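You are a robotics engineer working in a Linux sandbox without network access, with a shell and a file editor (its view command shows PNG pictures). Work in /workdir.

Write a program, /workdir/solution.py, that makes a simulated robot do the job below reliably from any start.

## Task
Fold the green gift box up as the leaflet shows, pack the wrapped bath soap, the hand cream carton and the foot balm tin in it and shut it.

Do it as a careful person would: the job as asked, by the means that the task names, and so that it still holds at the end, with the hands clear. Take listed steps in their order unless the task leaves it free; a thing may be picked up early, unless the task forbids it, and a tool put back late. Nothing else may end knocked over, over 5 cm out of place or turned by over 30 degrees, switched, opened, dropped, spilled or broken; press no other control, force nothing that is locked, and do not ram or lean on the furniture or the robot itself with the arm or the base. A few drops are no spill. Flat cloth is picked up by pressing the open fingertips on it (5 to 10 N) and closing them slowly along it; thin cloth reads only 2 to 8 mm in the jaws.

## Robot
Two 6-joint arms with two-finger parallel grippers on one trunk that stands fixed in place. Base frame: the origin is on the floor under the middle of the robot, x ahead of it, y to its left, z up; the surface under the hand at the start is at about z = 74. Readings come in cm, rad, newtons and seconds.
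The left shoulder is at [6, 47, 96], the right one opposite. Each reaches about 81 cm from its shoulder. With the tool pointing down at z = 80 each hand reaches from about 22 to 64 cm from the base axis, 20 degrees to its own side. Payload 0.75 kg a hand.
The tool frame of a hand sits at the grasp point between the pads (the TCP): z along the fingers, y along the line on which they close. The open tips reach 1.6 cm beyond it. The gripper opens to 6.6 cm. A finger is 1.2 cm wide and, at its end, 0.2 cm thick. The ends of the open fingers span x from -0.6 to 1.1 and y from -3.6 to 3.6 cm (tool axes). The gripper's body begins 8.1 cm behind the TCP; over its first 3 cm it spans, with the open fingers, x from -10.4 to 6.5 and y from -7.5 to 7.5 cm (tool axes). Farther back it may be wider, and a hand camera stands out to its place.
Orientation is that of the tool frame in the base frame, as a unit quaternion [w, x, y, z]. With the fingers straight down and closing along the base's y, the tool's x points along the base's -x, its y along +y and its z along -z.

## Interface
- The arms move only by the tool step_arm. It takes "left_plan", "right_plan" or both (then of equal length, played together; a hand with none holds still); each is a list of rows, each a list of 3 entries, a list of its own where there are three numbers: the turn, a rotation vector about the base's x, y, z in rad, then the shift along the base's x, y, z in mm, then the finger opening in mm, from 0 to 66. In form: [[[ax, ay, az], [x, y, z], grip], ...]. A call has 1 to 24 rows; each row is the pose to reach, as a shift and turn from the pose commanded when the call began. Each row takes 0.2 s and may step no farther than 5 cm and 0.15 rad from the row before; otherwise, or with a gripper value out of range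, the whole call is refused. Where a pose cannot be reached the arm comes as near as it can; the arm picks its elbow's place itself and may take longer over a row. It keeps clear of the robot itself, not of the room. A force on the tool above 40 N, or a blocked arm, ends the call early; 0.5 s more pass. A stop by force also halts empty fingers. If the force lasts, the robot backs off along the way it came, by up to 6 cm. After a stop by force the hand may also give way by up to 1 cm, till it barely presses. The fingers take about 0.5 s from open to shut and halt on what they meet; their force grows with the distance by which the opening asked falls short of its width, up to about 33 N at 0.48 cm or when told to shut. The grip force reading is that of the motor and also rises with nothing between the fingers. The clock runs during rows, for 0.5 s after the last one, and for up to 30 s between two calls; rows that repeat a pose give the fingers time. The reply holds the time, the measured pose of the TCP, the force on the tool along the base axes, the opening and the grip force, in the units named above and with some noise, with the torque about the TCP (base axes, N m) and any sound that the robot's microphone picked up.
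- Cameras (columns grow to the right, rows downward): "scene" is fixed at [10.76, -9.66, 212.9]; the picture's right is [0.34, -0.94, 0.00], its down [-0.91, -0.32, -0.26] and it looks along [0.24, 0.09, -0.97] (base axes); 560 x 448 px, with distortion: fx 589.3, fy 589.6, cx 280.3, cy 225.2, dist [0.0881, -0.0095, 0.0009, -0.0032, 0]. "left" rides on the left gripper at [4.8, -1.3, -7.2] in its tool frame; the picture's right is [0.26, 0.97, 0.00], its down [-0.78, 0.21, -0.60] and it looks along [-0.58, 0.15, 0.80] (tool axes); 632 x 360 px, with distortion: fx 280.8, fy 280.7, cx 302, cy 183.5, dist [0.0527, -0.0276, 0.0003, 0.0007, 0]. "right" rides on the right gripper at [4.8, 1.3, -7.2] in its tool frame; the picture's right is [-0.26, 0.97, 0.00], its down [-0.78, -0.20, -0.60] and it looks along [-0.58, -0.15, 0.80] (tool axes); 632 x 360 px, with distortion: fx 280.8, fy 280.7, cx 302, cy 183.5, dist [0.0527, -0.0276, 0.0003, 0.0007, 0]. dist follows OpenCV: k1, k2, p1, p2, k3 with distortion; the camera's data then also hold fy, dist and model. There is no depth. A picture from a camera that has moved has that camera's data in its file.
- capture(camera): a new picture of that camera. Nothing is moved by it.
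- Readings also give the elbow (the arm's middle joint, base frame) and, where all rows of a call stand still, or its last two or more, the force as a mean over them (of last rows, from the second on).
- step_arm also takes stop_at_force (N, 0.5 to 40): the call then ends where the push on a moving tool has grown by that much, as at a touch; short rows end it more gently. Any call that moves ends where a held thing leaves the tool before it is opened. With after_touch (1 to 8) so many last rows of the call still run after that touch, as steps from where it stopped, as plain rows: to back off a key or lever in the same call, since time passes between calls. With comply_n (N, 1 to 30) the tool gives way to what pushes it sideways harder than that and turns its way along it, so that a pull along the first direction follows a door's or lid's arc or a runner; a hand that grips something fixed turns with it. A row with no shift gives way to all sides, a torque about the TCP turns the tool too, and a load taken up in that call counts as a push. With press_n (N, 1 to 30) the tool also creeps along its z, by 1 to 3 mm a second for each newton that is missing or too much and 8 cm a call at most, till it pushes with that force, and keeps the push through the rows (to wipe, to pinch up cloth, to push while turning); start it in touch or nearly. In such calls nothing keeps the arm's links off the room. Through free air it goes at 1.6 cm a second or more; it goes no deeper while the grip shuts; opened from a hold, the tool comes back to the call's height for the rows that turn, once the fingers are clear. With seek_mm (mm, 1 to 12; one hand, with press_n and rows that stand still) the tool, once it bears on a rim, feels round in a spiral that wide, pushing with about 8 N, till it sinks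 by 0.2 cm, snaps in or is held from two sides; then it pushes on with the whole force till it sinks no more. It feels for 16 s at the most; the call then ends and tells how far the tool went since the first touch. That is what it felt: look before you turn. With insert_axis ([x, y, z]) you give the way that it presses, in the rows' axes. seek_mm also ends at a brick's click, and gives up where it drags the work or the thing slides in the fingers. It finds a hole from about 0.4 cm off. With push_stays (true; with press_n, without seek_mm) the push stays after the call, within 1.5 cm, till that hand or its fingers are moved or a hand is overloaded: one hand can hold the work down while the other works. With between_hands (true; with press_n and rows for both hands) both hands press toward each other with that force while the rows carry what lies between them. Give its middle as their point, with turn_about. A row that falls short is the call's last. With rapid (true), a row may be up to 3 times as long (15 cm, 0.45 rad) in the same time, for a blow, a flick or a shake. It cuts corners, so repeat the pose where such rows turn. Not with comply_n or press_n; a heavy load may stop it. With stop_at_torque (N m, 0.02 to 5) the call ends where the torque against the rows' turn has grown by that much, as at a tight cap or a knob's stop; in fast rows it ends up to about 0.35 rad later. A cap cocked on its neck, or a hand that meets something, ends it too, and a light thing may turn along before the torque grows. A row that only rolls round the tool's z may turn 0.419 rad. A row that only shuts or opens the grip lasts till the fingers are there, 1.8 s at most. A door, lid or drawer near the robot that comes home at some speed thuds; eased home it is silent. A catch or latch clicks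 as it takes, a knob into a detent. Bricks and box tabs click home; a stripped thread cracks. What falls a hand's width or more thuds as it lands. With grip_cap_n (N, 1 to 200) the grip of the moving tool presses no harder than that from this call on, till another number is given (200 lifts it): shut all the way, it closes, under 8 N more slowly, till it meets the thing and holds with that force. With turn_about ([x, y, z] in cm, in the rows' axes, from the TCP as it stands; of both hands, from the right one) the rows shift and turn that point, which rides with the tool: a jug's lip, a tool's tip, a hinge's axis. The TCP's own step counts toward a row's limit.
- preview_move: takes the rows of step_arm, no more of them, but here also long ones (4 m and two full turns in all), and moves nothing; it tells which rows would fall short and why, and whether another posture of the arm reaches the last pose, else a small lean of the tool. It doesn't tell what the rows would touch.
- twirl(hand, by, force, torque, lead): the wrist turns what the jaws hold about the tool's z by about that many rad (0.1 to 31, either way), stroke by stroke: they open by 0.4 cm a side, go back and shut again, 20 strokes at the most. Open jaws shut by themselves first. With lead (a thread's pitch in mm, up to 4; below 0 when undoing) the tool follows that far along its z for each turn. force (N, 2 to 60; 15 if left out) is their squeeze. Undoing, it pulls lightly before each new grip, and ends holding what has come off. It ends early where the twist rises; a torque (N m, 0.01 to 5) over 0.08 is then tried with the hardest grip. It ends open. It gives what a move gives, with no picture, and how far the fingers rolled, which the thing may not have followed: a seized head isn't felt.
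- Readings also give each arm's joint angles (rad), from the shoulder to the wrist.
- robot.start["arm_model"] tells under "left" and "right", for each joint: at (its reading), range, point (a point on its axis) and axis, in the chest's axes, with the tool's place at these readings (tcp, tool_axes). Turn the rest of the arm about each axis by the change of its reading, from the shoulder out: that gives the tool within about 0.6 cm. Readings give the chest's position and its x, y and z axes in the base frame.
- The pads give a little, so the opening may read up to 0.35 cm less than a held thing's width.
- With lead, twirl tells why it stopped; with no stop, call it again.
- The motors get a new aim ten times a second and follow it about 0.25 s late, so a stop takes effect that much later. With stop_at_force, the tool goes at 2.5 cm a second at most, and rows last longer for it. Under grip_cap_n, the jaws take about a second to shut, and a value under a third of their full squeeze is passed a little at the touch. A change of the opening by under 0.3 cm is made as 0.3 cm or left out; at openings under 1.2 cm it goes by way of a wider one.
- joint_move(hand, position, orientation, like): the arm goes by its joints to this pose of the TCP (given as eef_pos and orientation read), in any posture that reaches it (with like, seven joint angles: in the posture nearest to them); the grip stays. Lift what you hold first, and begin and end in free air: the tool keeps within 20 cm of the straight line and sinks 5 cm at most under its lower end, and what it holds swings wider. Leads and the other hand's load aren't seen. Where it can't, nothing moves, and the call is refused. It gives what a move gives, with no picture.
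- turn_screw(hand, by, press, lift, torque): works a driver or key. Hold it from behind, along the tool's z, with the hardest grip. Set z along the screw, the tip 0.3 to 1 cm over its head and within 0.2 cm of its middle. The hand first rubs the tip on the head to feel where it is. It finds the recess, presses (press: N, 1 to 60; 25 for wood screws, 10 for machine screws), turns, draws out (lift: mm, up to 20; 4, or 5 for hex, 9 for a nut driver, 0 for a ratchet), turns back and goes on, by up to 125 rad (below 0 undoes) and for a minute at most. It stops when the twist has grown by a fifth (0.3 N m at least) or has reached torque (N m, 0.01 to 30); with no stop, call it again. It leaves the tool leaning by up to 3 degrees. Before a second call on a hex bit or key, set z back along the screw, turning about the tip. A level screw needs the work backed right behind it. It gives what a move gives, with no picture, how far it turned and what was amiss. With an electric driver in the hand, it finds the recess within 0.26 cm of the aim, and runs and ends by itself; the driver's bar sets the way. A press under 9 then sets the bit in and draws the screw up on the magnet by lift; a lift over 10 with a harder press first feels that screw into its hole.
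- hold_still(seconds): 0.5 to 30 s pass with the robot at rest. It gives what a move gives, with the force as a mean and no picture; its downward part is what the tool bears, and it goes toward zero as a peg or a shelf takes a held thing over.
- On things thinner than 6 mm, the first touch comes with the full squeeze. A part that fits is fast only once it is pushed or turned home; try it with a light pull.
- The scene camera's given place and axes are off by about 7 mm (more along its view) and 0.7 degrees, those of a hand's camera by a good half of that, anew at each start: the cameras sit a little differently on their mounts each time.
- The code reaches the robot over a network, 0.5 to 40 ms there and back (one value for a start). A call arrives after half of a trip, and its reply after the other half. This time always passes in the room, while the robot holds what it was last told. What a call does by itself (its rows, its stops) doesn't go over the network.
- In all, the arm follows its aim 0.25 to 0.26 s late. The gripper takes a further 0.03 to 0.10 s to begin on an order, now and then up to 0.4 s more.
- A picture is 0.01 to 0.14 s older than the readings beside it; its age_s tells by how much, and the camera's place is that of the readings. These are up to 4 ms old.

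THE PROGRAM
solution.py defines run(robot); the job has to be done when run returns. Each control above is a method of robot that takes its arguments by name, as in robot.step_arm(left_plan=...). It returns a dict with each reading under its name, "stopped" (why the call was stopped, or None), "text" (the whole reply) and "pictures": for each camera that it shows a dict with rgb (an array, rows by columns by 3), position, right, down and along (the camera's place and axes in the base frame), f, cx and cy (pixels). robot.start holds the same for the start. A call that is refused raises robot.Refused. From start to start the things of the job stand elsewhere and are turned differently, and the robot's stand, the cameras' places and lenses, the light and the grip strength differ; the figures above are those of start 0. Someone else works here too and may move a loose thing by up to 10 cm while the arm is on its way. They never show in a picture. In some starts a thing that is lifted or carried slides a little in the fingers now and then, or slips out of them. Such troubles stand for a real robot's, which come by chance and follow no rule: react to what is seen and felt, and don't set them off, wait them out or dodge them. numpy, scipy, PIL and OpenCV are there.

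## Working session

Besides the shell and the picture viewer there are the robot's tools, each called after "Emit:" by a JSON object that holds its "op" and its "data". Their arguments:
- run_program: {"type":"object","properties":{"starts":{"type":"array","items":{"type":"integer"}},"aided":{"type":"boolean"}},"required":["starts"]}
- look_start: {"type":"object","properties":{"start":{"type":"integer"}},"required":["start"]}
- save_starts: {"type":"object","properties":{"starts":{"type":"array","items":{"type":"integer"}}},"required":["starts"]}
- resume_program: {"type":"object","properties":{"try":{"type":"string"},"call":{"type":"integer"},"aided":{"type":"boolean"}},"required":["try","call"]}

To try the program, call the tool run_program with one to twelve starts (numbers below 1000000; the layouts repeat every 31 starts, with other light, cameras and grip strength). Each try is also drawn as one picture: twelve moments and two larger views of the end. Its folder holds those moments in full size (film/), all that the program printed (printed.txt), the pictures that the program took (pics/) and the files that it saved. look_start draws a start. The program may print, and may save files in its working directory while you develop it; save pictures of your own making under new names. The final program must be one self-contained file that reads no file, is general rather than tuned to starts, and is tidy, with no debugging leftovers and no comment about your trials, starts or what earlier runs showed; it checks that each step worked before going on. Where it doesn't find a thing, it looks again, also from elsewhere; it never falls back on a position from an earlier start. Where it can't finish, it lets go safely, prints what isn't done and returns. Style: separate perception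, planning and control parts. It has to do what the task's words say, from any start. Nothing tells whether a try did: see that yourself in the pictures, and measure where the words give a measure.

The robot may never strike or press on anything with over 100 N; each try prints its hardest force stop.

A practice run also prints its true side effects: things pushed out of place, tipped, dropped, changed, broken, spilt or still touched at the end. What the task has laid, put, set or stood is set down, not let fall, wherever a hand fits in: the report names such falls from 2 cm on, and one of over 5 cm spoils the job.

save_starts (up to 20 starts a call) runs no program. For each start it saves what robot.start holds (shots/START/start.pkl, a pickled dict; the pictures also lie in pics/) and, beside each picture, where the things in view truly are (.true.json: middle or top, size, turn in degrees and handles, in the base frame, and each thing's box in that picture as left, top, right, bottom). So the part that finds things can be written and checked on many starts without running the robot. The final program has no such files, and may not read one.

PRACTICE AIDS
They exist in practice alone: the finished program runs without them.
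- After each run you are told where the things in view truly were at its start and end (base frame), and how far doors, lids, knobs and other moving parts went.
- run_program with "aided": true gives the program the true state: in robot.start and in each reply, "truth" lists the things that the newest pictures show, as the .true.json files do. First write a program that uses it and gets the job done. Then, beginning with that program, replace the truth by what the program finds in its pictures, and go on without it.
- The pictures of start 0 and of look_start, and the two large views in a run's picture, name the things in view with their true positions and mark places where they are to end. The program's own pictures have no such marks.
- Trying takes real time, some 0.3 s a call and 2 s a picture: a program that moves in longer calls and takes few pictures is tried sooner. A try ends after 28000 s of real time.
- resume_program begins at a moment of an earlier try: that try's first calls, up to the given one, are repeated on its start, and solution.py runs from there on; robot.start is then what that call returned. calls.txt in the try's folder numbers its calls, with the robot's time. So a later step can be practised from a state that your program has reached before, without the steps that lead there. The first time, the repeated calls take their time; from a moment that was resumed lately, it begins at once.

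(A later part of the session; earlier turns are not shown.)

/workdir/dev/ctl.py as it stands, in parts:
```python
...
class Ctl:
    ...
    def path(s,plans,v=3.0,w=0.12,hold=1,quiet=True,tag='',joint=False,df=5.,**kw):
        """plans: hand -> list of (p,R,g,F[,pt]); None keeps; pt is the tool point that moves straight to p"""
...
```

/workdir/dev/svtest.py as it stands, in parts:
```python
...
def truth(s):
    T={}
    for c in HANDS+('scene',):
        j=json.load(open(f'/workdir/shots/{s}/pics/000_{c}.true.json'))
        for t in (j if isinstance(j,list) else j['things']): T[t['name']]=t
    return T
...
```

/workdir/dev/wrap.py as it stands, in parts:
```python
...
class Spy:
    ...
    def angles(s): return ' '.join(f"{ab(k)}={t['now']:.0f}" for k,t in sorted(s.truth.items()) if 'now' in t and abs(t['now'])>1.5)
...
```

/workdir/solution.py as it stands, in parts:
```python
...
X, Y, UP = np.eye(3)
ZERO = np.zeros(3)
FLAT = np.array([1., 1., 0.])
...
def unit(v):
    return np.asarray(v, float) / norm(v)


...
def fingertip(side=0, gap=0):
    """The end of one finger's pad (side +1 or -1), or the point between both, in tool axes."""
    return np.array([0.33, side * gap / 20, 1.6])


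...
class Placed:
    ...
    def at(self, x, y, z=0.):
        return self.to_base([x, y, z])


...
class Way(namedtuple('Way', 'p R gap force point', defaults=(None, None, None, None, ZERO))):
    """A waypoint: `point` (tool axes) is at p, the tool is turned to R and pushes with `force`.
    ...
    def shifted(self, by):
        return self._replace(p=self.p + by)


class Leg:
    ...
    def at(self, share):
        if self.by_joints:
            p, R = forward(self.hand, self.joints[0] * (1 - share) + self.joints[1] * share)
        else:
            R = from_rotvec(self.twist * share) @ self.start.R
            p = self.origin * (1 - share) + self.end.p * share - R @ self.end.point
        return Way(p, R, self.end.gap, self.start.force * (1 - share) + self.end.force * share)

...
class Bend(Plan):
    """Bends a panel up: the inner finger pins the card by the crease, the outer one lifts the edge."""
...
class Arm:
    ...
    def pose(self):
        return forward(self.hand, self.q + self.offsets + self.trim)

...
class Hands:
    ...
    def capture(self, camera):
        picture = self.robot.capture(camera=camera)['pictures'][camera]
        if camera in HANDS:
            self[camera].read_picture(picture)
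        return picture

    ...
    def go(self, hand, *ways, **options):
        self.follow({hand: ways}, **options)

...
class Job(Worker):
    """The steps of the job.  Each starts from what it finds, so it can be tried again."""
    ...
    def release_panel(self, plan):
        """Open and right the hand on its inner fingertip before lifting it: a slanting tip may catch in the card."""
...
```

View /workdir/tmp/v.png

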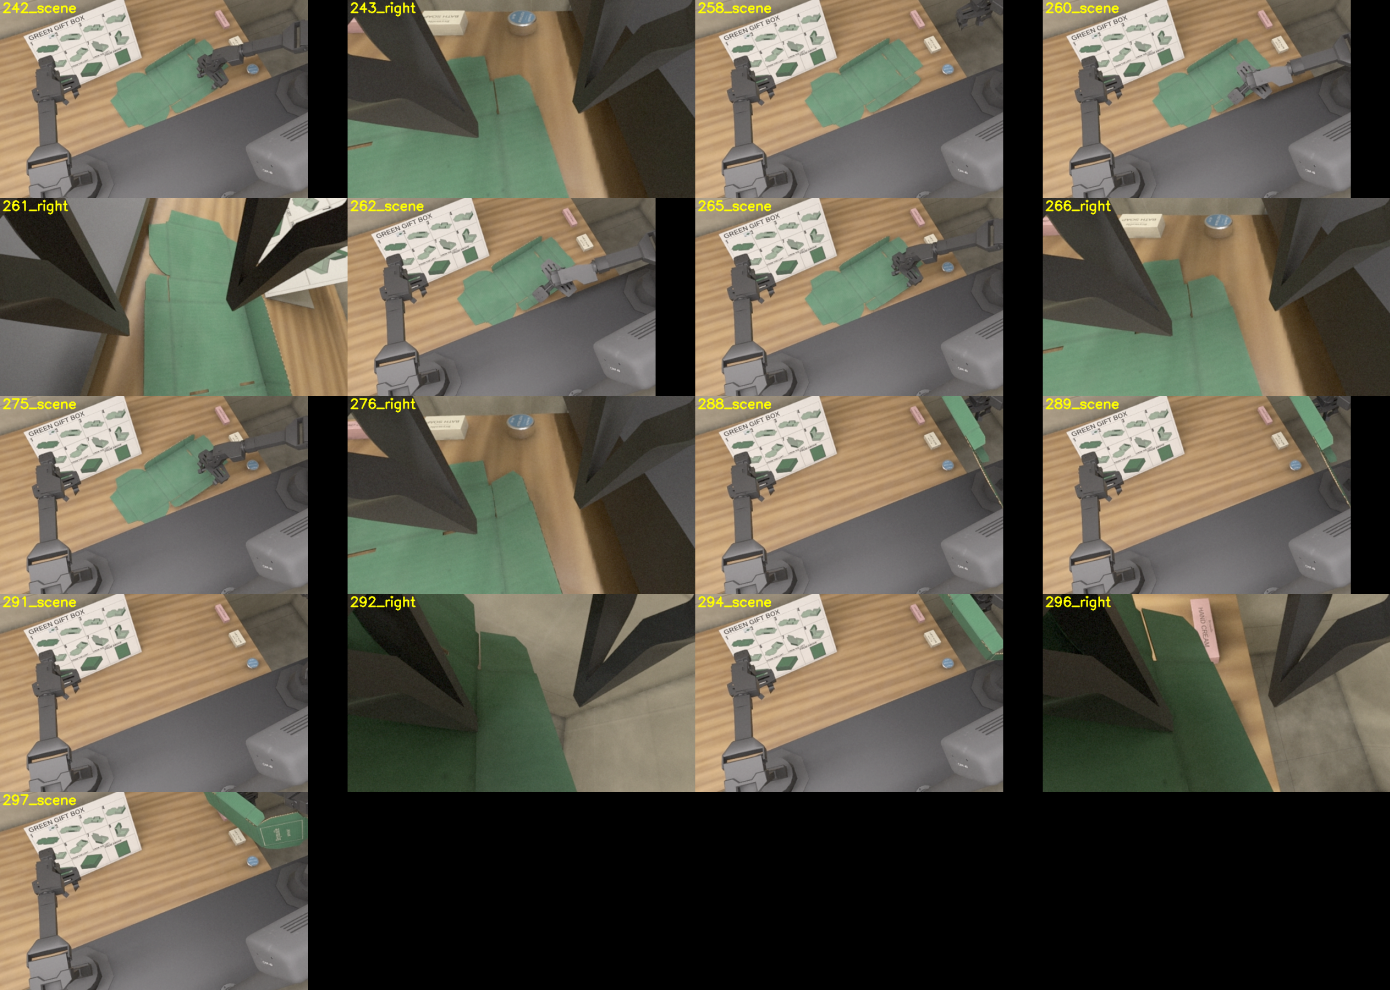

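```bash
cd /workdir && cat src/g_job.py
```

```text
# ---------------------------------------------------------------- the job

Crease = namedtuple('Crease', 'least aim peak limit')
CREASES = {'side': Crease(82, 85, 140, 145), 'wing': Crease(87, 90, 156, 168), 'flap': Crease(66, 73, 130, 150)}
EARS = ('right back ear', 'left back ear', 'right front ear', 'left front ear')
EAR_LEAST = (87, 87, 83, 83)
FRONT_HINGES = {'front wall': (0, 100), 'wall top': (0, 110), 'inner wall': (0, 115)}
LID_HINGES = {'back wall': (0, 100), 'lid': (-5, 100)}
LATCHED = {'front wall': 90, 'wall top': 86, 'inner wall': 94, 'left side': 89, 'right side': 89,
           'left front ear': 90, 'right front ear': 90}
SHUT = {'back wall': 89, 'lid': 92, 'lid flap': 87, 'left lid wing': 90, 'right lid wing': 90}
SPRUNG = {'back wall': 50, 'lid': 47, 'lid flap': 76}
TABS, TRIES = 2, 10
FAR_RIGHT = np.array([58., -32., TABLE])
NO_LEAFLET = Leaflet(300, 0, 0)  # out of every arm's way
STOWAGE = (0, 1.25), (8.5, 8.25)  # middle and half size of the floor that goods may take up
WALL_TOP = (0, -8.35, 5.6)
FRONT_WORK = [(Front,), (Seat,), (Pin, 'left', (0, 3, CARD))]
RAISING_WORK = [(LidLift,), (LidPush,), (Pin, 'right', (0, 0, CARD))]
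PACKING_WORK = [(Pack, name) for name in PACKING]
SHUTTING_WORK = [(LidPush,), (Tuck,)]


def ear_work(name):
    return [(Ear, name), (Pin, 'left', (0, 8, CARD)) if 'front' in name else (Pin, 'right', (0, -8, CARD))]


class Job(Worker):
    """The steps of the job.  Each starts from what it finds, so it can be tried again."""

    def survey(self, pictures):
        """Find the leaflet, the table and the blank, roughly."""
        room = self.room
        for again in (False, True):
            room.leaflet = None
            views = [self.view(camera, None if again else pictures[camera]) for camera in ('scene', *HANDS)]
            room.leaflet = find_leaflet(views) or NO_LEAFLET
            for view in views:
                view.hide(room.leaflet)
            found = search_box(views, Box(40, 10), range(-180, 180, 5))
            about_face = search_box(views, found, wrap(found.pose[2] + np.arange(135, 226, 5), 360))
            fits = [track_box(views[:1], box, {}, 2) for box in (found, about_face)]
            room.box, wrong = min(fits, key=lambda fit: fit[1])
            room.table = Tabletop(views[0])
            if wrong < (0.1 if again else 0.03):
                return
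            self.park(*HANDS)
        raise Trouble('the flat box is nowhere to be seen')

    def calibrate(self):
        """Measure the arms' and cameras' errors against the flat blank, and note where all things are."""
        room, shots = self.room, []
        self.look(drift=2)
        for hand in HANDS:
            self.park(OTHER[hand])
            for way in lookouts(room, hand, self.box.at(0, 2 - 6 * MIRROR[hand])):
                self.travel(hand, way, hold=2)
                picture = self.hands.capture(hand)
                shots.append((hand, self.hands[hand].q, picture))
        self.travel('right', lookouts(room, 'right', FAR_RIGHT)[0])
        beyond = ('right', self.hands['right'].q, self.hands.capture('right'))
        self.park('right')
        if self.look(drift=2) > 1.2:
            raise Setback('the box has been moved')
        picture = self.hands.capture('scene')
        room.box, room.offsets = self.eyes.calibrate(shots, self.view('scene', picture), self.box, room.leaflet)
        for hand in HANDS:
            self.hands[hand].correct(room.offsets[hand], np.zeros(6))
        views = [self.eyes.scene_view(picture)]
        views += [self.eyes.hand_view(hand, shot, q + room.offsets[hand], 66) for hand, q, shot in (*shots, beyond)]
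        room.leaflet = find_leaflet(views[:1] + views[1::3]) or room.leaflet
        for view in views:
            view.hide(room.leaflet)
        views.append(self.view('right'))
        room.table = Tabletop(*views)
        self.seek_goods(self.spot_goods(views[:1] + views[:0:-1], GOOD_SIZES))

    def bend(self, name, later):
        """Work a panel's crease till the panel stays up by itself."""
        crease, plan, hardest = CREASES[name.split()[-1]], None, 0
        peak, hinges = crease.peak, {name: (-3, 125), **{ear: (-27, 7) for ear in EARS if PANELS[ear].parent == name}}
        for stroke in itertools.count():
            if name in self.creased or self.box.angles[name] >= crease.least - max(hardest - 1, 0):
                return self.creased.add(name)
            if stroke == 14:
                raise Cramped(f'the {name} does not stay up')
            if plan is None or self.room.rate(plan) < 0.3:
                self.make_ready([[(Bend, name)], *later])
                plan = self.choose(Bend.options(self.box, name))
                self.park(OTHER[plan.hand])
                plan = self.approach(plan, lambda plan: plan.keys[0], hinges)
            reached = self.bend_once(plan, peak, (-2.5, -2, -3.2)[stroke % 3])
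            self.look(plan.hand, hinges=hinges, drift=1.5)
            plan = plan.again(self.box)
            hardest += reached >= crease.limit
            if reached >= peak:
                peak = min(peak + 1.3 * max(crease.aim - self.box.angles[name], 0), crease.limit)

    def bend_once(self, plan, peak, level):
        """One stroke on a crease, towards `peak` if the panel stands high enough; returns the angle aimed at."""
        hands, hand, arm = self.hands, plan.hand, self.hands[plan.hand]
        rest, width, tilt = max(self.box.angles[plan.name], 0), plan.width, plan.TILT
        first = level if rest < 10 else -1.
        edge = width * cos(rest) + CARD / 2 * sin(rest)
        spot = plan.crease - min(6.1 - edge, 0.8 * width) * plan.out
        hands.go(hand, plan.way(spot + 6 * UP, first, 66), hold=0)
        aim = spot
        for _ in range(3):
            tip = hands.touch(hand, plan.way(aim, first, 66), grip_cap_n=15)
            astray = (tip - spot) @ plan.out
            if astray > -0.25:
                break
            aim = aim - astray * plan.out
        if abs(tip[2] - spot[2]) > 0.9:
            raise Setback(f'the finger did not come down beside the {plan.name}')
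        gap = 10 * ((plan.crease - tip) @ plan.out + edge)
        hands.go(hand, plan.way(tip, first, 66, -22 * UP),
                 *[plan.way(tip, first, g, opening=max(g, gap)) for g in (*np.arange(62, gap - 8, -4.), gap - 9)],
                 hold=3, force_rate=6)

        tip, back = arm.at(fingertip(-plan.sign, arm.gap)), arm.gap / 10 + 0.08 - edge
        height, ways = width * sin(rest), []
        for angle in np.linspace(first, tilt, 14)[1:]:
            slope = np.degrees(np.arcsin(np.clip((height + back * sin(angle)) / width, -1, sin(max(62, rest)))))
            gap = 10 * (back * cos(angle) + width * cos(slope) + CARD / 2 * sin(slope))
            ways.append(plan.way(tip, angle, gap - np.interp(slope, [25, 45, 62], [12, 8, 0]),
                                 np.interp(angle, [5, 30], [-22, -16]) * UP, gap))
        aimed = tilt + slope
        if slope > 52:
            aimed = min(peak, tilt + 90 + 30 * (back > 0.62 * width))
            reach = back * cos(tilt) + width * cos(aimed - tilt)
            if aimed > tilt + 90:
                reach = back * sin(180 - aimed) / sin(180 - aimed + tilt)
            last = 10 * (reach + CARD / 2)
            ways += [plan.way(tip, tilt, g) for g in (*np.arange(gap - 3.5, last + 3, -3.5), last)]
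        try:
            hands.go(hand, *ways, hold=8, grip_cap_n=15 if rest < 46 else 25)
        finally:
            self.release_panel(plan)
        return aimed

    def release_panel(self, plan):
        """Open and right the hand on its inner fingertip before lifting it: a slanting tip may catch in the card."""
        arm = self.hands[plan.hand]
        gaps, tip = np.linspace(min(arm.gap + 4, 65), 66, 8), arm.at(fingertip(-plan.sign, arm.gap))
        angles = np.degrees(np.arcsin(arm.goal.R[:, 2] @ plan.out)) * np.interp(range(9), [1, 4, 8], [1, 0.83, 0.1])
        ways = [plan.way(tip, angle, gap, -10 * UP, ahead)
                for angle, gap, ahead in zip(angles, [arm.goal.gap, *gaps], [*gaps, 66])]
        self.hands.go(plan.hand, *ways, Way(force=ZERO), plan.way(tip + UP, angles[-1], 66),
                      plan.way(tip + 8 * UP, 0, 66), force_rate=7)

    def fold_ear(self, name, later, least):
        hinges, peak = {name: (-30, 125)}, Ear.PEAK
        for _ in range(4):
            if self.box.angles[name] >= least:
                return
            self.make_ready([ear_work(name), *later])
            plan = self.choose(Ear.options(self.box, name))
            self.unpin(plan.hand)
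            flat = self.box.angles['front wall' if 'back' in name else 'back wall'] < 15
            self.pin(plan, [(0, -y * plan.corner[1], CARD) for y in (11.5, 4, 1)] if flat else [WALL_TOP])
            plan = self.approach(plan.again(self.box),
                                 lambda plan: plan.way(self.box.angles[name], 30).shifted(6 * UP),
                                 {name: (max(self.box.angles[name] - 25, -30), self.box.angles[name] + 25)})
            rest = self.box.angles[name]
            side = PANELS[name].parent
            splay = (self.box.on(side, PANELS[name].crease + 2 * PANELS[side].outward)
                     - self.box.folded({side: 90}).on(side, PANELS[name].crease + 2 * PANELS[side].outward))
            self.loosen(hinges)
            self.pinch(plan.hand, plan.way(rest, 30).shifted(splay * FLAT))
            self.hands.go(plan.hand, *[plan.way(angle, 0) for angle in (*np.arange(rest, peak, 6.3), peak)], hold=10)
            self.hands.go(plan.hand, *[plan.way(angle, 0) for angle in np.linspace(peak, 90, 12)],
                          Way(gap=30), plan.way(90, 50).shifted(6 * UP))
            self.room.box = self.box.folded({name: 90})
            self.look(plan.hand, hinges={**hinges, side: (self.box.angles[side], self.box.angles[side] + 1)})
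            peak = Ear.PEAK + 5
        raise Trouble(f'the {name} does not stay in')

    def fold_front(self, later):
        if self.hands.clicks < TABS:
            self.latch_front(self.bring_front_over(later))
        self.room.box, self.loose = self.box.folded(LATCHED), {}
        self.look('right')

    def bring_front_over(self, later):
        """Leaves the right hand pinching the front wall and the inner wall; returns its plan."""
        self.make_ready([FRONT_WORK, *later])
        plan = self.choose(Front.options(self.box))
        self.unpin('right')
        self.pin(plan, [(0, y, CARD) for y in (2, 3.5, 5, 11.5)])
        for _ in range(5):
            plan = self.approach(plan.again(self.box), lambda plan: plan.keys[0], FRONT_HINGES)
            if sum(self.box.angles[name] for name in FRONT_HINGES) > 42:
                self.roll_front(plan)
                return plan
            self.crease_front(plan)
        raise Trouble('the front wall does not come up')

    def crease_front(self, plan):
        """Lift the inner wall by its edge, take it, and bend the three creases by it."""
        hands, arm = self.hands, self.hands['right']
        hands.go('right', plan.way(-22, 4, 20, 66), hold=0)
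        low = hands.touch('right', plan.way(-20.6, 0, 20, 66))[2] - TABLE
        hands.go('right', plan.way(-19.55, low, 20, 66, (8, 2)), speed=0.4, force_rate=2)
        ways = []
        for angle in (*np.arange(2, 26, 2.5), *range(27, 59, 3)):
            y, z = -14.3 - 5.3 * cos(angle), 5.3 * sin(angle)
            ways.append(plan.way(y, z + low, 20, 66, 9 * unit([-8.65 - y, 0.7 * z])))
        hands.go('right', *ways, hold=5)
        hands.go('right', Way(force=ZERO), plan.way(-21, 3 + low, 20, 66), plan.way(-21.5, 1.5 + low, 42, 45))
        hands.settle('right')
        hands.go('right', plan.way(-20.5, 0.45 + low, 42, 45), plan.way(-18.6, 0.45 + low, 42, 45),
                 plan.way(-17.1, 3 + low, 42, 45, (2, -4)), speed=0.6)
        hands.go('right', *[plan.way(-17.1, 3.2 + low, 42, gap, opening=gap + 2) for gap in (36, 27, 18, 9, 0)],
                 hold=3, grip_cap_n=200)

        def holding(wall, bent, *push):
            spot = self.box.to_local(self.box.folded({'front wall': wall, 'wall top': bent / 2, 'inner wall': bent / 2})
                                     .on('inner wall', (0, -18.23, 0)))
            return plan.way(spot[1], spot[2] + low, np.clip(90 - wall - bent, -20, 42), 0, push)

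        if arm.gap > 1.2:
            keys = [(15, 30, 2, -3), (8, 60, 6, 2), (3, 90, 8, 3), (0, 100, 10, 3)]
            hands.go('right', *[holding(*key) for key in between(keys, 7)], hold=10)
            keys = [(0, 88, 0, 0), (25, 75, 2, -5), (55, 58, 4, -5), (55, 58, 4, -5), (25, 75, 0, 0)]
            hands.go('right', *[holding(*key) for key in between(keys, 7)])
        hands.go('right', Way(gap=40, force=ZERO), Way(arm.goal.p - 4 * arm.goal.R[:, 2]), plan.keys[0])

    def roll_front(self, plan):
        """Push the front wall up with one finger while the other brings the inner wall down, and pinch both."""
        hands, arm = self.hands, self.hands['right']
        hands.go('right', plan.rolling(-21.5, 7, 48, 20), plan.rolling(-20.5, 2.6, 56, 20),
                 plan.rolling(-18.5, 2.1, 56, 20), *[plan.rolling(-18.5, 2.1, 56, gap) for gap in (30, 40, 50)])
        hands.settle('right')
        keys = [(-18.5, 2.1, 56, 50, 0, 0), (-15.3, 3.2, 57, 59, 1, 0), (-11.2, 3.7, 57, 60, 1, 0),
                (-9.6, 3.6, 55, 58, 1, 1), (-9.1, 3.4, 43, 53, 0, 3), (-9, 3.3, 30, 46, 0, 4),
                (-9, 3.3, 10, 41, 0, 6), (-9, 3.2, -10, 30, 2, 4), (-8.9, 2.9, 0, 12, 2, 0)]
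        hands.go('right', *[plan.rolling(*key[:4], key[4:]) for key in between(keys, 6)], grip_cap_n=200)
        for tilt in (-12, 0):
            hands.go('right', plan.rolling(-8.85 + arm.gap / 20, 2.6, tilt, 0, (2, 0)), hold=3)
        if not 5 < arm.gap < 13 or arm.at(TIPS)[2] > TABLE + 4.3:
            raise Setback('the inner wall did not come down')

    def latch_front(self, plan):
        """Press on the wall top and stroke the pinched walls downward till the tabs click."""
        hands = self.hands
        self.room.box = self.box.folded(LATCHED)
        self.unpin('left')
        seat = self.choose(Seat.options(self.box))
        hands.go('right', Way(force=-UP))
        high = hands['right'].goal
        for shift in (0, -0.4, 0.3):
            if hands.clicks >= TABS:
                break
            hands.go('right', Way(gap=0), hold=3, grip_cap_n=200)
            seat = self.approach(seat, lambda plan: plan.keys[0])
            tip = hands.touch('left', seat.way.shifted(shift * plan.back))
            hands.go('left', Way(tip, force=-25 * UP, point=seat.way.point), hold=2)
            for _ in range(2):
                if hands.clicks < TABS:
                    hands.go('right', Way(gap=0), hold=3, grip_cap_n=15)
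                    hands.go('right', Way(high.p - UP, force=-20 * UP), speed=0.3, force_rate=4, hold=2)
                    hands.go('right', Way(hands['right'].pose()[0], force=ZERO), Way(gap=16), force_rate=7, hold=3)
                    hands.go('right', high._replace(gap=16))
            hands.lift_off('left', 3 * UP)
            hands.go('left', seat.keys[0], hold=0)
        hands.go('right', Way(gap=60, force=ZERO), hold=2, grip_cap_n=200)
        hands.lift_off('right', 9 * UP)
        if hands.clicks < TABS:
            raise Setback('the tabs did not click')

    def raise_lid(self, later):
        """Crease the back wall, so that it stands up with the lid."""
        hands, hinges = self.hands, {'back wall': (0, 95), 'lid': (0, 60)}
        for ear in EARS[:2]:
            self.fold_ear(ear, later, 85.5)
        for _ in range(3):
            self.make_ready([RAISING_WORK, *later])
            lift = self.choose(LidLift.options(self.box))
            self.unpin('left')
            self.pin(lift, [(0, 1, CARD), (0, -1, CARD), (0, -3, CARD)])
            lift = self.approach(lift.again(self.box), lambda plan: plan.way(plan.rest, 30).shifted(7 * UP), hinges)
            self.pinch('left', lift.way(lift.rest, 30), 11)
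            hands.go('left', *[lift.way(angle, 0, 7) for angle in np.linspace(lift.rest, lift.TOP, 14)], hold=10)
            hands.go('left', *[lift.way(angle, 0, pull) for angle, pull in np.linspace((lift.TOP, 7), (30, 0), 8)],
                     Way(gap=35))
            hands.go('left', Way(hands['left'].goal.p - 6 * hands['left'].goal.R[:, 2]), grip_cap_n=200)
            self.room.box = self.box.folded({'back wall': 30, 'lid': 3, 'lid flap': lift.flap - 4})
            self.approach(self.choose(LidPush.options(self.box)), lambda plan: plan.keys[0], hinges)
            if self.box.on('lid', (0, 30.28, 0))[2] > TABLE + 7:
                return self.unpin('right')
        raise Setback('the lid does not stay up')

    def pack(self, name):
        self.park(*HANDS)
        self.look(drift=2)
        self.station([PACKING_WORK, SHUTTING_WORK])
        self.spot_goods([self.view('scene')], [name, *self.packed])
        self.move_good(name, lambda: packed_places(self.box, name), into_box=True)
        self.packed.add(name)

    def repack(self):
        """Pack again what is seen outside the box, on another good, or where the flap or a wing is to go."""
        for _ in range(5):
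            self.park('left')
            self.travel('right', lookouts(self.room, 'right', self.box.origin)[0])
            self.look('right', drift=2)
            missing = self.spot_goods(self.views[::-1], PACKING)
            seen = [self.room.goods[name] for name in PACKING if name not in missing]
            amiss = [good.name for i, good in enumerate(seen)
                     if (np.abs(self.box.to_local(good.ring(0))[:, :2] - STOWAGE[0]) > STOWAGE[1]).any()
                     or any(earlier.gap_to(good) < -0.5 for earlier in seen[:i])]
            if not amiss:
                return
            self.packed.discard(amiss[0])
            self.pack(amiss[0])
        raise Trouble(f'the {amiss[0]} does not lie properly in the box')

    def shut(self):
        self.make_ready([SHUTTING_WORK])
        tuck = self.approach(self.choose(Tuck.options(self.box)), lambda plan: plan.keys[0], LID_HINGES)
        if self.box.angles['back wall'] + self.box.angles['lid'] < 160:
            self.tuck_flap(tuck, *self.swing_lid(tuck))
            self.check_shut(80)
        self.press_lid(tuck)
        self.check_shut(87)
        self.park('right')

    def check_shut(self, least):
        """See that the lid stays down with no hand on it."""
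        self.room.box = self.box.folded(SHUT)
        self.park('left')
        self.travel('right', lookouts(self.room, 'right', self.box.at(0, -4))[1])
        views = [self.view(camera) for camera in ('scene', 'right')]
        fits = [track_box(views, self.box, {'lid': (60, 94)}, 0.8),
                track_box(views, self.box.folded(SPRUNG), LID_HINGES, 0.8)]
        self.room.box, wrong = min(fits, key=lambda fit: fit[1])
        if wrong > 0.1 or self.box.angles['back wall'] + self.box.angles['lid'] < SHUT['back wall'] + least:
            raise Setback('the lid has sprung open')

    def swing_lid(self, tuck):
        """While the right hand steadies the box, get the left one under the lid and bring it half way over.

        Returns the left hand's plan and the angle of the lid that it aims at.
        """
        hands = self.hands
        tip = hands.touch('right', tuck.way(-8.4, 5.6))
        hands.go('right', Way(tip, force=-15 * UP, point=TIPS))
        push = self.approach(self.choose(LidPush.options(self.box)), lambda plan: plan.keys[0], LID_HINGES)
        wall, lid = self.box.angles['back wall'], self.box.angles['lid']
        if self.box.on('lid', (0, 30.28, 0))[2] < TABLE + 5:
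            raise Setback('the lid lies too low')
        if wall + lid > 55:
            hands.go('left', *[push.straddle(50).shifted(back * push.back + up * UP)
                               for back, up in ((15, 2), (10, -1.2))], speed=2)
            hands.settle('left')
            hands.go('left', push.straddle(50).shifted(2.5 * push.back - 0.9 * UP), push.straddle(50, 2), speed=0.7)
        else:
            keys = [(wall, lid, 13, 2.6, 55), (50, max(lid, 10), 12, 0.2, 57), (70, max(lid, 12), 8, 0.2, 57),
                    (85, max(lid, 15), 5, 0.2, 57), (92, max(lid, 20), 4.3, 0.2, 52), (92, 50, 4.3, 0.2, 45)]
            start = push.way(*keys[0])
            hands.go('left', start.shifted(6.5 * push.back + 3.5 * UP), start, speed=2)
            hands.settle('left')
            hands.go('left', *[push.way(*key) for key in between(keys, 7)])
        hands.go('left', *[push.straddle(angle, 0, 3 * i) for i, angle in enumerate((50, 52, 54, 55))], hold=2)
        hands.unhook('right')
        hands.lift_off('right', 1.5 * UP - tuck.back)
        hands.go('right', tuck.way(-13, 7.5))
        for aim in (55, 62, 69, 76):
            hands.go('left', push.straddle(aim, 0, 9), speed=0.3)
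            lid = find_lid(self.view('right', leaflet=True), self.box.folded({'back wall': 90}))
            if lid and lid > 49:
                break
        if lid is None or lid > 72:
            raise Setback('the flap does not hang where it can be tucked in')
        self.room.box = self.box.folded({'back wall': 90, 'lid': lid})
        self.look('right')
        return push.again(self.box), aim

    def tuck_flap(self, tuck, push, aim):
        """Bend the flap in with the right hand and guide it into the box, while the left one presses the lid down."""
        hands, tuck = self.hands, tuck.again(self.box)
        lid, flap = self.box.angles['lid'], self.box.angles['lid flap']
        hands.go('right', tuck.on_flap(lid, flap, 2.5), tuck.on_flap(lid, flap, 0.6))
        hands.settle('right')
        bent = min(172 - lid, 113)
        hands.go('right', *[tuck.on_flap(lid, angle, push=force)
                            for angle, force in between([(flap, 0), (bent, 3)], 10)])
        keys = between([(lid, aim, bent, 0, 9), (72, aim + 72 - lid, 112, 2, 9), (73, aim + 84 - lid, 110, 2, 16)], 9)
        hands.follow({'right': [tuck.on_flap(lid, flap, push=3) for lid, _, flap, _, _ in keys],
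                      'left': [push.straddle(lid, forward, down) for _, lid, _, forward, down in keys]}, hold=4)
        hands.go('left', Way(hands['left'].pose()[0], force=-7 * UP))
        hands.go('right', Way(force=ZERO), tuck.way(-11.5, 7.5), speed=1)
        hands.go('left', push.straddle(aim + 88 - lid, 0, 14), speed=0.3, force_rate=3, hold=2)
        hands.lift_off('left', 9 * UP, 66)

    def press_lid(self, tuck):
        """Press the lid home near its front edge."""
        hands, tuck = self.hands, tuck.again(self.box)
        self.travel('right', tuck.way(-5.5, 11.5))
        hands.go('right', tuck.way(-5.5, 5.7), tuck.way(-5.5, 5.7)._replace(force=-8 * UP), speed=0.8, hold=2)
        hands.unhook('right')
        hands.lift_off('right', 9 * UP)

    def steps(self, pictures):
        """What is to be done, in words and as calls."""
        def side_order():
            sides = ['left side', 'right side']
            return sorted(sides, key=lambda side: -self.room.rate_work([(Bend, side)], self.box.pose[None])[0])

        lid_parts = ('right lid wing', 'left lid wing', 'lid flap')
        works = ([ear_work(name) for name in EARS] + [FRONT_WORK] + [[(Bend, name)] for name in lid_parts]
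                 + [RAISING_WORK, PACKING_WORK, SHUTTING_WORK])
        yield 'find the box', lambda: self.survey(pictures)
        yield 'measure the box and the goods', self.calibrate
        yield 'raise the first side', lambda: self.bend(side_order()[0], [[(Bend, side_order()[1])]])
        yield 'raise the second side', lambda: [self.bend(side, works) for side in side_order()]
        for i, name in enumerate(EARS):
            yield f'fold the {name} in', lambda name=name, i=i: self.fold_ear(name, works[i + 1:], EAR_LEAST[i])
        yield 'roll the front wall over the ears', lambda: self.fold_front(works[5:])
        for i, name in enumerate(lid_parts):
            yield f'fold the {name}', lambda name=name, i=i: self.bend(name, works[6 + i:])
        yield 'raise the back wall and the lid', lambda: self.raise_lid(works[9:])
        for name in PACKING:
            yield f'pack the {name}', lambda name=name: self.pack(name)
        yield 'see that the goods are in the box', self.repack
        yield 'shut the lid', self.shut

    def persist(self, step):
        """Do a step, drawing back and looking anew after each setback."""
        self.loose, self.room.cramped = {}, []
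        for tries in range(TRIES):
            try:
                if tries:
                    self.recover()
                if tries and self.room.goods:
                    self.look_over()
                return step()
            except Setback as setback:
                if tries == TRIES - 1:
                    raise
                print(f'Trying again: {setback}.')
                if isinstance(setback, Cramped):
                    self.room.cramped.append(self.box.pose)


def between(keys, count):
    """`count` steps from each row of numbers to the next."""
    return np.vstack([np.linspace(a, b, count + 1)[1:] for a, b in zip(keys, keys[1:])])


def run(robot):
    job = Job(robot)
    steps = list(job.steps(robot.start['pictures']))
    for i, (_, step) in enumerate(steps):
        try:
            job.persist(step)
        except Trouble as trouble:
            print(f'Stopped: {trouble}. Not done: ' + '; '.join(words for words, _ in steps[i:]) + '.')
            try:
                job.recover()
            except Trouble as further:
                print(f'The hands could not be drawn back: {further}.')
            return
    print('The box is folded, packed and shut.')
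```

```bash
cd /workdir && sed -n 1,215p src/d_plan.py
```

```text
# ---------------------------------------------------------------- planning

PRESSING_JOINT_STEP = 0.11


class Way(namedtuple('Way', 'p R gap force point', defaults=(None, None, None, None, ZERO))):
    """A waypoint: `point` (tool axes) is at p, the tool is turned to R and pushes with `force`.

    What is None stays as it was.
    """

    def tcp(self):
        return self.p - self.R @ self.point

    def shifted(self, by):
        return self._replace(p=self.p + by)


class Leg:
    """The way from one waypoint to the next: straight for its point, or straight in the joints."""

    def __init__(self, hand, start, way, by_joints):
        self.hand, self.start, self.by_joints = hand, start, by_joints
        self.origin = start.p + start.R @ way.point
        self.end = Way(*(old if new is None else new for old, new in zip(start._replace(p=self.origin), way[:4])),
                       way.point)
        self.twist = to_rotvec(self.end.R @ start.R.T)
        self.joints = [inverse(hand, w.tcp(), w.R) for w in (start, self.end)]

    def at(self, share):
        if self.by_joints:
            p, R = forward(self.hand, self.joints[0] * (1 - share) + self.joints[1] * share)
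        else:
            R = from_rotvec(self.twist * share) @ self.start.R
            p = self.origin * (1 - share) + self.end.p * share - R @ self.end.point
        return Way(p, R, self.end.gap, self.start.force * (1 - share) + self.end.force * share)

    def rows(self, speed, turn_rate, force_rate):
        ways = [self.at(share) for share in np.linspace(0, 1, 7 if self.by_joints else 2)]
        most = max(max(norm(b.p - a.p) / speed, norm(to_rotvec(b.R @ a.R.T)) / turn_rate,
                       norm(b.force - a.force) / force_rate) for a, b in zip(ways, ways[1:]))
        swing = np.abs(self.joints[1] - self.joints[0]).max() / PRESSING_JOINT_STEP * self.end.force.any()
        return max(1, int(np.ceil(max(most * (len(ways) - 1), min(swing, 12)) - 1e-6)))


def stacked(ways):
    """The places and axes of the tool at some waypoints, and their widest opening."""
    return np.array([w.tcp() for w in ways]), np.array([w.R for w in ways]), max(w.gap for w in ways)


def placed(points, poses):
    """Points near the origin, turned and shifted by each of the poses."""
    shifts = np.pad(poses[:, None, :2], ((0, 0), (0, 0), (0, 1)))
    return points @ np.swapaxes(turn(UP, poses[:, 2]), 1, 2) + shifts


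def apart(balls, others):
    """The gap between two sets of balls."""
    (a, a_radii), (b, b_radii) = balls, others
    return (norm(a[..., None, :] - b.reshape(-1, 3)) - a_radii[:, None] - np.resize(b_radii, b.size // 3)).min((-1, -2))


def wrist_ease(q):
    """How far the wrist keeps from going straight, where it would flip, between a row of joint angles; in cm."""
    bends = q[..., 4, None] * np.stack([np.cos(q[..., 3]), np.sin(q[..., 3])], -1)
    least = norm(np.linspace(bends[..., :-1, :], bends[..., 1:, :], 12)).min((0, -1))
    return np.where(np.abs(np.diff(q, axis=-2)).max((-1, -2)) < 3, 25 * (least - JOINT_LOW[4]), -9)


def clear_of(balls, cloud):
    return (cKDTree(cloud).query(balls[0])[0] - balls[1]).min(-1)


class Plan:
    """One style of doing a piece of work on the box: the hand and its key waypoints.

    `lifted` are points to which it lifts card, and PUSH is how hard it presses down.
    """
    STYLES, PUSH = (), 8

    def __init__(self, box, *style):
        self.box, self.style, self.liking, self.trust, self.lifted = box, style, 0., 1., box.origin[None]
        self.hand, self.keys = self.lay_out(*style)

    @classmethod
    def options(cls, box, *given):
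        return [cls(box, *given, *style) for style in itertools.product(*cls.STYLES)]

    def again(self, box):
        return type(self)(box, *self.style)

    def balls(self):
        return arm_balls(self.hand, *stacked(self.keys))

    def spares_box(self):
        """Whether the hand's body keeps off the table and the box."""
        middles, radii = self.balls()
        body = (middles[:, 6:], radii[6:])
        return clear_of(body, self.box.cloud()).min() > 0.3 and (body[0][..., 2] - body[1]).min() > TABLE + 0.5


class Bend(Plan):
    """Bends a panel up: the inner finger pins the card by the crease, the outer one lifts the edge."""
    STYLES, PUSH = (HANDS, (1, -1), (0, -3, 3)), 22
    TILT = 48

    def lay_out(self, name, hand, sign, along):
        panel = PANELS[name]
        self.name, self.sign, self.out = name, sign, self.box.R @ panel.outward
        self.width = ((panel.outline - panel.crease) @ panel.outward).max()
        along *= 0.5 if 'wing' in name else 1
        self.crease = self.box.to_base(panel.crease + along * np.cross(UP, panel.outward) + CARD * UP)
        self.liking, raised = -0.1 * abs(along), self.box.folded({name: 45})
        self.lifted = np.vstack([raised.on(n, p.outline) for n, p in PANELS.items() if name in (n, p.parent)])
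        near, far = self.crease - 0.8 * self.out, self.crease - 3.6 * self.out
        return hand, [self.way(near + 8 * UP, 0, 66), self.way(near, -2, 66),
                      self.way(near, self.TILT, 58), self.way(far, self.TILT, 12)]

    def way(self, tip, tilt, gap, force=None, opening=None):
        """The inner fingertip at `tip`, with the fingers truly `opening` apart."""
        return Way(tip, tool_axes(lean(self.out, tilt), self.sign * self.out), gap, force,
                   fingertip(-self.sign, gap if opening is None else opening))


class Ear(Plan):
    """Swings an ear round its upright hinge, held by its top edge."""
    STYLES = ((1, -1),)
    PEAK = 162

    def lay_out(self, name, sign):
        self.name, self.sign, self.corner = name, sign, np.sign(PANELS[name].crease)
        ways = [self.way(angle, 30) for angle in (0, 55, 110, self.PEAK + 5)]
        return 'right' if 'front' in name else 'left', [ways[0].shifted(6 * UP), *ways, ways[2].shifted(6 * UP)]

    def way(self, angle, gap):
        along = self.box.R @ (self.corner * (-sin(angle), cos(angle), 0))
        across = self.box.R @ (self.corner * (cos(max(angle, 0)), sin(max(angle, 0)), 0))
        hinge = self.box.to_base(self.corner * (9.65, 8.32, 0) + 3.7 * UP)
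        return Way(hinge + 3.9 * along, tool_axes(-UP, self.sign * across), gap, None, TIPS)


class Pin(Plan):
    """Holds the box down with shut fingers on a level face of it."""
    STYLES, PUSH = ((30, 20), (0, -25, 25), (90, 270, 0, 180)), 22

    def lay_out(self, hand, spot, tilt, heading, roll):
        towards = self.box.R @ turn(UP, heading) @ Y * MIRROR[hand]
        R = tool_axes(lean(towards, tilt), np.cross(UP, towards)) @ turn(UP, roll)
        self.way = Way(self.box.at(*spot) + 0.6 * abs(R[2, 0]) * UP, R, 0, None, TIPS)
        self.liking = -0.1 * spot[2] - 0.004 * abs(heading) - 0.1 * (roll % 180 == 0)
        return hand, [self.way.shifted(9 * UP), self.way.shifted(4 * UP), self.way]

    def spares_box(self):
        cloud = self.box.cloud()
        standing = np.vstack([cloud[cloud[:, 2] > self.way.p[2] + 1.2], ZERO])
        return super().spares_box() and clear_of(self.balls(), standing).min() > 0.4


class Front(Plan):
    """Rolls the front wall, its top and the inner wall over the ears, with the right hand."""
    STYLES = (((3.3, 12), (5, -4)),)

    def lay_out(self, style):
        self.back, (self.aside, self.slant) = self.box.R[:, 1], style
        self.trust = 1 if self.slant > 0 else 0.15
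        return 'right', [self.way(-21.5, 9, 38, 48), self.way(-20.6, 0, 20, 66), self.way(-21, 0.2, 42, 45),
                         self.way(-12, 3.6, -12, 0), self.rolling(-20, 2, 56, 20), self.rolling(-9.6, 3.6, 55, 58),
                         self.rolling(-8.9, 2.2, -12, 12)]

    def way(self, y, z, tilt, gap, push=None, opening=None):
        """The outer fingertip at y, z in the box's axes; `push` is (backward, downward)."""
        return Way(self.box.at(0, y, z), tool_axes(lean(self.back, tilt), self.back), gap,
                   None if push is None else push[0] * self.back - push[1] * UP,
                   fingertip(-1, gap if opening is None else opening))

    def rolling(self, y, z, tilt, gap, push=None):
        """Like `way`, but off the middle and, when upright, leaning away from the left hand."""
        way = self.way(y, z, tilt, gap, push).shifted(self.aside * self.box.R[:, 0])
        return way._replace(R=turn(self.back, np.interp(tilt, [5, 30], [self.slant, 0])) @ way.R)


class Seat(Plan):
    """Presses on the wall top with the flat back of a left finger, so that the tabs go into their slots."""
    STYLES = (((-6.3, 0, 1), (-7.2, -8, 1), (-7, 40, -1)),)

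    def lay_out(self, style):
        x, heading, sign = style
        towards = self.box.R @ turn(UP, heading) @ -Y
        R = tool_axes(lean(towards, 61), sign * UP)
        self.way = Way(self.box.at(x, -8.1, 5.85), R, 0, None, np.array([0.3, -0.95 * sign, -0.3]))
        return 'left', [self.way.shifted(4 * UP - 3 * towards), self.way]


class LidLift(Plan):
    """Lifts the lid by its flap with the left hand, pulling it straight so that the back wall's crease bends."""
    STYLES = ((1, -1), (-45, -30))
    TOP = 62

    def lay_out(self, sign, steepest):
        self.sign, self.steepest, self.flap = sign, steepest, max(self.box.angles['lid flap'], 60)
        self.rest = max(self.box.angles['back wall'] + 0.75 * self.box.angles['lid'], 0)
        self.liking = -0.05 * (steepest + 45)
        return 'left', [self.way(0, 30).shifted(6 * UP)] + [self.way(a, 30) for a in (0, self.TOP / 2, self.TOP)]

    def way(self, angle, gap, pull=0.):
        box = self.box.folded({'back wall': angle, 'lid': min(0.3 * angle, 8), 'lid flap': self.flap})
        back = box.R[:, 1]
        R = tool_axes(lean(-back, max(90 - self.flap - angle, self.steepest)), self.sign * back)
        return Way(box.on('lid flap', (0, 32.3, 0)), R, gap, box.frames['lid'][0] @ (0, pull, 0.3 * pull), TIPS)


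class LidPush(Plan):
    """Pushes the lid from behind with the left hand."""
    STYLES = ((1, -1),)
```

```bash
cd /workdir && sed -n 1,150p src/c_see.py; grep -n "^def track_box" -A62 src/c_see.py; grep -n "def fingertip" -B3 -A6 src/b_model.py
```

```text
# ---------------------------------------------------------------- perception

NO_RIMS = np.zeros((0, 4, 3))
GLARE = 560
CARD_COLOUR = np.array([0.283, 0.42, 0.297])
LEFT_MOUNT = (np.array([4.83, -1.28, -7.2]),
              np.array([[0.2563, -0.7757, -0.5768], [0.9666, 0.2057, 0.1528], [0.0002, -0.5967, 0.8025]]))
MOUNTS = {'left': LEFT_MOUNT,
          'right': (LEFT_MOUNT[0] * [1, -1, 1], LEFT_MOUNT[1] * np.outer([1, -1, 1], [-1, 1, 1]))}


def doubt(cm, deg):
    """Standard deviations of a pose's shift and rotation vector."""
    return np.r_[[cm] * 3, [np.radians(deg)] * 3]


def camera_pose(picture):
    return np.array(picture['position']), np.c_[picture['right'], picture['down'], picture['along']]


def colour_gains(pictures):
    """Channel gains that give the card its known colour, or None if no card shows."""
    rgb = np.vstack([p['rgb'][::3, ::3].reshape(-1, 3) for p in pictures]).astype(float)
    card = rgb[(rgb[:, 1] - rgb[:, 0] > 0.085 * (rgb.sum(1) + 15)) & (rgb[:, 1] > 60)]
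    if len(card) < 100:
        return None
    return CARD_COLOUR / np.median(card / card.sum(1, keepdims=True), axis=0)


class View:
    """An undistorted picture, the colours of its pixels and the camera that took it.

    `error` is a small move of the camera about `pivot` that a fit may find, and `doubt`
    says how large it is expected to be.  A hand camera's pivot is the tool's point.
    """

    def __init__(self, picture, gains, position, axes, pivot=None, shrink=1):
        K = np.array([[picture['f'], 0, picture['cx']], [0, picture['fy'], picture['cy']], [0, 0, 1.]])
        rgb = cv2.undistort(np.asarray(picture['rgb']), K, np.array(picture['dist'], float))
        rgb = cv2.resize(rgb.astype(np.float32), None, fx=1 / shrink, fy=1 / shrink, interpolation=cv2.INTER_AREA)
        self.focus, self.centre = np.diag(K)[:2] / shrink, (K[:2, 2] + 0.5) / shrink - 0.5
        self.position, self.axes = position, axes
        self.pivot = position if pivot is None else pivot
        self.error, self.doubt = np.zeros(6), np.zeros(6)
        red, green, blue = np.moveaxis(cv2.GaussianBlur(rgb, (0, 0), 0.5) * np.float32(gains), -1, 0)
        self.light = red + green + blue + 15
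        self.green = (green - red) / self.light
        self.yellow = (red + green - 2 * blue) / 2 / self.light
        self.vivid = 0.476 * self.green + 0.879 * self.yellow
        self.free = np.ones(self.light.shape, np.float32)

    def camera(self, error=None):
        error = self.error if error is None else error
        R = from_rotvec(error[3:])
        return self.pivot + error[:3] + R @ (self.position - self.pivot), R @ self.axes

    def project(self, points, error=None):
        position, axes = self.camera(error)
        local = (points - position) @ axes
        return local[..., :2] / np.maximum(local[..., 2:], 0.3) * self.focus + self.centre

    def on_level(self, pixels, z=TABLE):
        """Where the rays of these pixels meet a level plane."""
        position, axes = self.camera()
        flat = (np.asarray(pixels, float) - self.centre) / self.focus
        rays = np.concatenate([flat, np.ones_like(flat[..., :1])], -1) @ axes.T
        return position + rays * (z - position[2]) / np.minimum(rays[..., 2:], -0.05)

    def hide_fingers(self, R, gap):
        """Leave out what the fingers cover, since they mirror the colours around them."""
        finger = np.array([(-0.3, -0.1, 1.7), (0.95, -0.1, 1.7), (0.95, 0.35, 1.7), (-0.3, 0.35, 1.7),
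                           (-1.6, 0, -1.9), (1.6, 0, -1.4), (1.6, 1.6, -1.4), (-1.6, 2, -1.9),
                           (-3.2, 0, -5), (-3.2, 5, -5), (2.6, 4.5, -4.5), (2.2, 0, -4.5)])
        for side in (-1, 1):
            points = self.pivot + ((finger + Y * gap / 20) * (1, side, 1)) @ R.T
            cv2.fillConvexPoly(self.free, cv2.convexHull(self.project(points).astype(np.int32)), 0)

    def hide(self, thing, where=True):
        self.free *= ~(where & (self.draw(thing.solids(), NO_RIMS, None, (0, 0, *self.light.shape[::-1])) >= 0))

    def card_evidence(self):
        """Per pixel: +1 for green card to -1 for table or cut edge, and how much that counts."""
        return (np.clip((self.green - 0.005) / 0.09, -1, 1),
                np.clip((self.vivid - 0.06) / 0.025, 0, 1) * np.clip(self.light / 30 - 2, 0, 1) * self.free)

    def wood(self):
        return (self.green < -0.055) & (self.vivid > 0.07) & (self.light > 130)

    def draw(self, solids, rims, error, window):
        """The picture these pieces would give within a window: +1 on them, -1 beside them."""
        fine, (x0, y0, x1, y1) = 3, window
        position, axes = self.camera(error)
        canvas = np.zeros(((y1 - y0) * fine, (x1 - x0) * fine), np.uint8)

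        def pixels(local):
            spots = local[..., :2] / local[..., 2:] * self.focus + self.centre - (x0, y0)
            return np.round(((spots + 0.5) * fine - 0.5) * 8).astype(np.int32)

        for solid in solids:
            a = (solid - position) @ axes
            if a[..., 2].min() < 1:
                b = np.roll(a, 1, axis=1)
                cut = (a[..., 2] < 1) != (b[..., 2] < 1)
                share = (1 - a[cut][:, 2:]) / (b[cut] - a[cut])[:, 2:]
                a = np.vstack([a[a[..., 2] >= 1], a[cut] + share * (b[cut] - a[cut])])
            if a.size:
                cv2.fillConvexPoly(canvas, cv2.convexHull(pixels(a.reshape(-1, 3))), 255, shift=3)
        local = (rims - position) @ axes
        cv2.fillPoly(canvas, list(pixels(local[local[..., 2].min(1) > 1])), 0, shift=3)
        return cv2.resize(canvas, (x1 - x0, y1 - y0), interpolation=cv2.INTER_AREA).astype(np.float32) / 127.5 - 1


class Match:
    """Compares drawings of one thing with the evidence in one view."""

    def __init__(self, view, evidence, thing, border):
        self.view = view
        points = np.vstack([solid.reshape(-1, 3) for solid in thing.solids()])
        spots, size = view.project(points), np.array(view.light.shape[::-1])
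        x0, y0 = np.clip(spots.min(0) - border, 0, size - 8).astype(int)
        x1, y1 = np.clip(spots.max(0) + border, (x0 + 8, y0 + 8), size).astype(int)
        self.window = (x0, y0, x1, y1)
        self.seen, self.weight = (layer[y0:y1, x0:x1].astype(np.float32) for layer in evidence)
        self.range = np.percentile(norm(points - view.position), 20)

    def sight(self, thing):
        return thing.rims_in_sight(self.view.camera()[0]) if isinstance(thing, Box) else None

    def residual(self, thing, sight, error=None, blur=0.7):
        rims = NO_RIMS if sight is None else thing.rims()[sight]
        drawn = cv2.GaussianBlur(self.view.draw(thing.solids(), rims, error, self.window), (0, 0), 0.7)
        misfit = (drawn - self.seen) * self.weight
        if blur >= 2:
            misfit = cv2.resize(misfit, None, fx=1 / blur, fy=1 / blur, interpolation=cv2.INTER_AREA)
        return cv2.GaussianBlur(misfit, (0, 0), 1.2 if blur >= 2 else blur).ravel()

    def cost(self, thing):
        """The misfit, as an area at the thing's distance."""
        return float(np.square(self.residual(thing, self.sight(thing)) * self.range / self.view.focus[0]).sum())


def wrong_share(matches, thing):
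    """The share of the thing's area on which drawings and pictures disagree; 1 if it is hardly seen."""
    areas = [(m.weight * (m.seen > 0)).sum() for m in matches]
    shares = [(np.abs(m.residual(thing, m.sight(thing))) > 1.2).sum() / area
              for m, area in zip(matches, areas) if area > 40]
    return np.mean(shares) if shares else 1.


def align(matches, build, spread, lever, blurs):
207:def track_box(views, box, hinges, drift):
208-    """Refit the box after it may have drifted; `hinges` gives the range each named one may be in.
209-
210-    The first view is the scene camera's.  Also returns the share of the green that does not fit.
211-    """
212-    def cost(box):
213-        return sum(match.cost(box) for match in matches)
214-
215-    def scanned(box):
216-        if any(PANELS[name].parent in names for name in names) and len(names) < 4:
217-            coarse = itertools.product(*[np.arange(*hinges[name], 3. + 6 * len(names)) for name in names])
218-            box = min([box] + [box.folded(dict(zip(names, angles))) for angles in coarse], key=cost)
219-        for name in names * min(len(names), 2):
220-            box = min([box.folded({name: angle}) for angle in np.arange(*hinges[name], 3.)], key=cost)
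221-        return box
222-
223-    def fitted(box):
224-        def build(x):
225-            return Box(*(box.pose + x[:3]), {**box.angles, **{n: box.angles[n] + d for n, d in zip(names, x[3:])}})
226-
227-        set_errors(np.zeros((len(views), 6)))
228-        x, _ = align(matches, build, [0.5, 0.5, 1.5] + [6] * len(names), [1, 1, 0.2] + [0.1] * len(names),
229-                     (4, 3, 2, 2, 1, 1, 0.7))
230-        return cost(build(x)), build(x), [view.error for view in views]
231-
232-    def set_errors(errors):
233-        for view, error in zip(views, errors):
234-            view.error = error
235-
236-    set_errors(np.zeros((len(views), 6)))
237-    matches, names = [Match(view, view.card_evidence(), box, 40) for view in views], list(hinges)
238-    box = fit_pose(matches[:1], box, drift, 3 * drift, (6, 3, 3, 2) if drift > 1 else (3, 2))
239-    guesses, fits = [scanned(box), box], []
240-    for guess in guesses:
241-        if not any(all(abs(guess.angles[name] - fit[1].angles[name]) < 7 for name in names) for fit in fits):
242-            fits.append(fitted(guess))
243-        _, box, errors = min(fits, key=lambda fit: fit[0])
244-        set_errors(errors)
245-        if guess is guesses[1] and len(views) > 1 and len(guesses) < 3:
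246-            guesses.append(scanned(box))
247-    return box, wrong_share(matches, box)
248-
249-
250-def find_lid(view, box):
251-    """The angle of the half-shut lid, from the front, where its bent flap is lit and the inside dark; or None."""
252-    view.hide(outsides(box, view.position, 'front wall', 'wall top'))
253-    green = (view.green > 0.05) & (view.free > 0)
254-    lit = binary_opening(green & (view.light > max(0.5 * np.percentile(np.r_[view.light[green], 0], 90), 80)),
255-                         np.ones((5, 5)))
256-    patches, count = label(lit)
257-    flap = patches == 1 + np.argmax(np.bincount(patches.ravel(), minlength=count + 2)[1:])
258-    match = Match(view, (2. * flap - 1, view.free), box, 200)
259-    covers = {angle: outsides(box.folded({'lid': angle}), view.position, 'lid', 'lid flap') for angle in range(40, 76)}
260-    angle = min(covers, key=lambda angle: match.cost(covers[angle]))
261-    return angle if flap.sum() > 400 and wrong_share([match], covers[angle]) < 0.35 else None
262-
263-
264-def find_mount(hand, pictures, gap):
265-    """How a hand camera really sits, from the edges of the fingers in its pictures."""
266-    inner, inner_root = np.array([-0.14, -0.05, 1.61]), np.array([-1.38, 0.29, -1.9])
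267-    outer, outer_root = np.array([0.81, 0.23, 1.61]), np.array([1.44, 1.45, -1.4])
268-    edges = [(inner, inner_root, np.linspace(0.06, 0.95, 10)), (outer, outer_root, np.linspace(0.06, 0.8, 10)),
269-             (inner, np.array([0.81, -0.04, 1.61]), np.linspace(0.25, 0.75, 4))]
48-    return np.array([np.r_[a - p + (B - R) @ point, (B @ R.T)[(2, 0, 1), (1, 2, 0)]] for a, B in moved]).T / 1e-5
49-
50-
51:def fingertip(side=0, gap=0):
52-    """The end of one finger's pad (side +1 or -1), or the point between both, in tool axes."""
53-    return np.array([0.33, side * gap / 20, 1.6])
54-
55-
56-TIPS = fingertip()
57-
```

```bash
cd /workdir && cat > dev/x_hook.py <<'E'
import sys; sys.path.insert(0,'/workdir/dev')
from wrap import *
class R0:
    def __init__(s,robot):
        s.r=robot; s.Refused=robot.Refused; s.start=dict(robot.start); pics={}
        for c in ('scene','left','right'):
            r=robot.capture(camera=c); pics[c]=r['pictures'][c]
        s.start['pictures']=pics
    def __getattr__(s,k): return getattr(s.r,k)
def setup(robot,hand):
    print(robot.start['text'][:900])
    S=Spy(R0(robot)); job=Job(S); S.job=job; a=job.hands[hand]
    a.goal=Way(*a.pose(),a.gap,ZERO)
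    return S,job,a
def state(S,job,hand,tag):
    a=job.hands[hand]; job.hands.capture('scene'); job.hands.capture(hand)
    print(tag,'tips',a.at(fingertip(1,a.gap)),a.at(fingertip(-1,a.gap)),'gap',round(a.gap),'z',a.pose()[1][:,2].round(2).tolist(),S.last.get(hand+'_wrist_force'),S.truth.get('green gift box',{}).get('centre'),S.truth.get('green gift box',{}).get('tilt'),S.angles())
def mini(a,hand):
    R=a.pose()[1]; plan=Bend.__new__(Bend); plan.hand=hand
    plan.sign=1 if R[2,1]>0 else -1; plan.out=unit(R[:,1]*FLAT)*plan.sign
    return plan
def run(robot):
    S,job,a=setup(robot,'right'); state(S,job,'right','start')
    job.release_panel(mini(a,'right')); state(S,job,'right','after')
    job.hands.go('right',a.goal.shifted(5*UP)); state(S,job,'right','higher')
E
cp dev/x_hook.py solution.py
```

```text
(no output)
```

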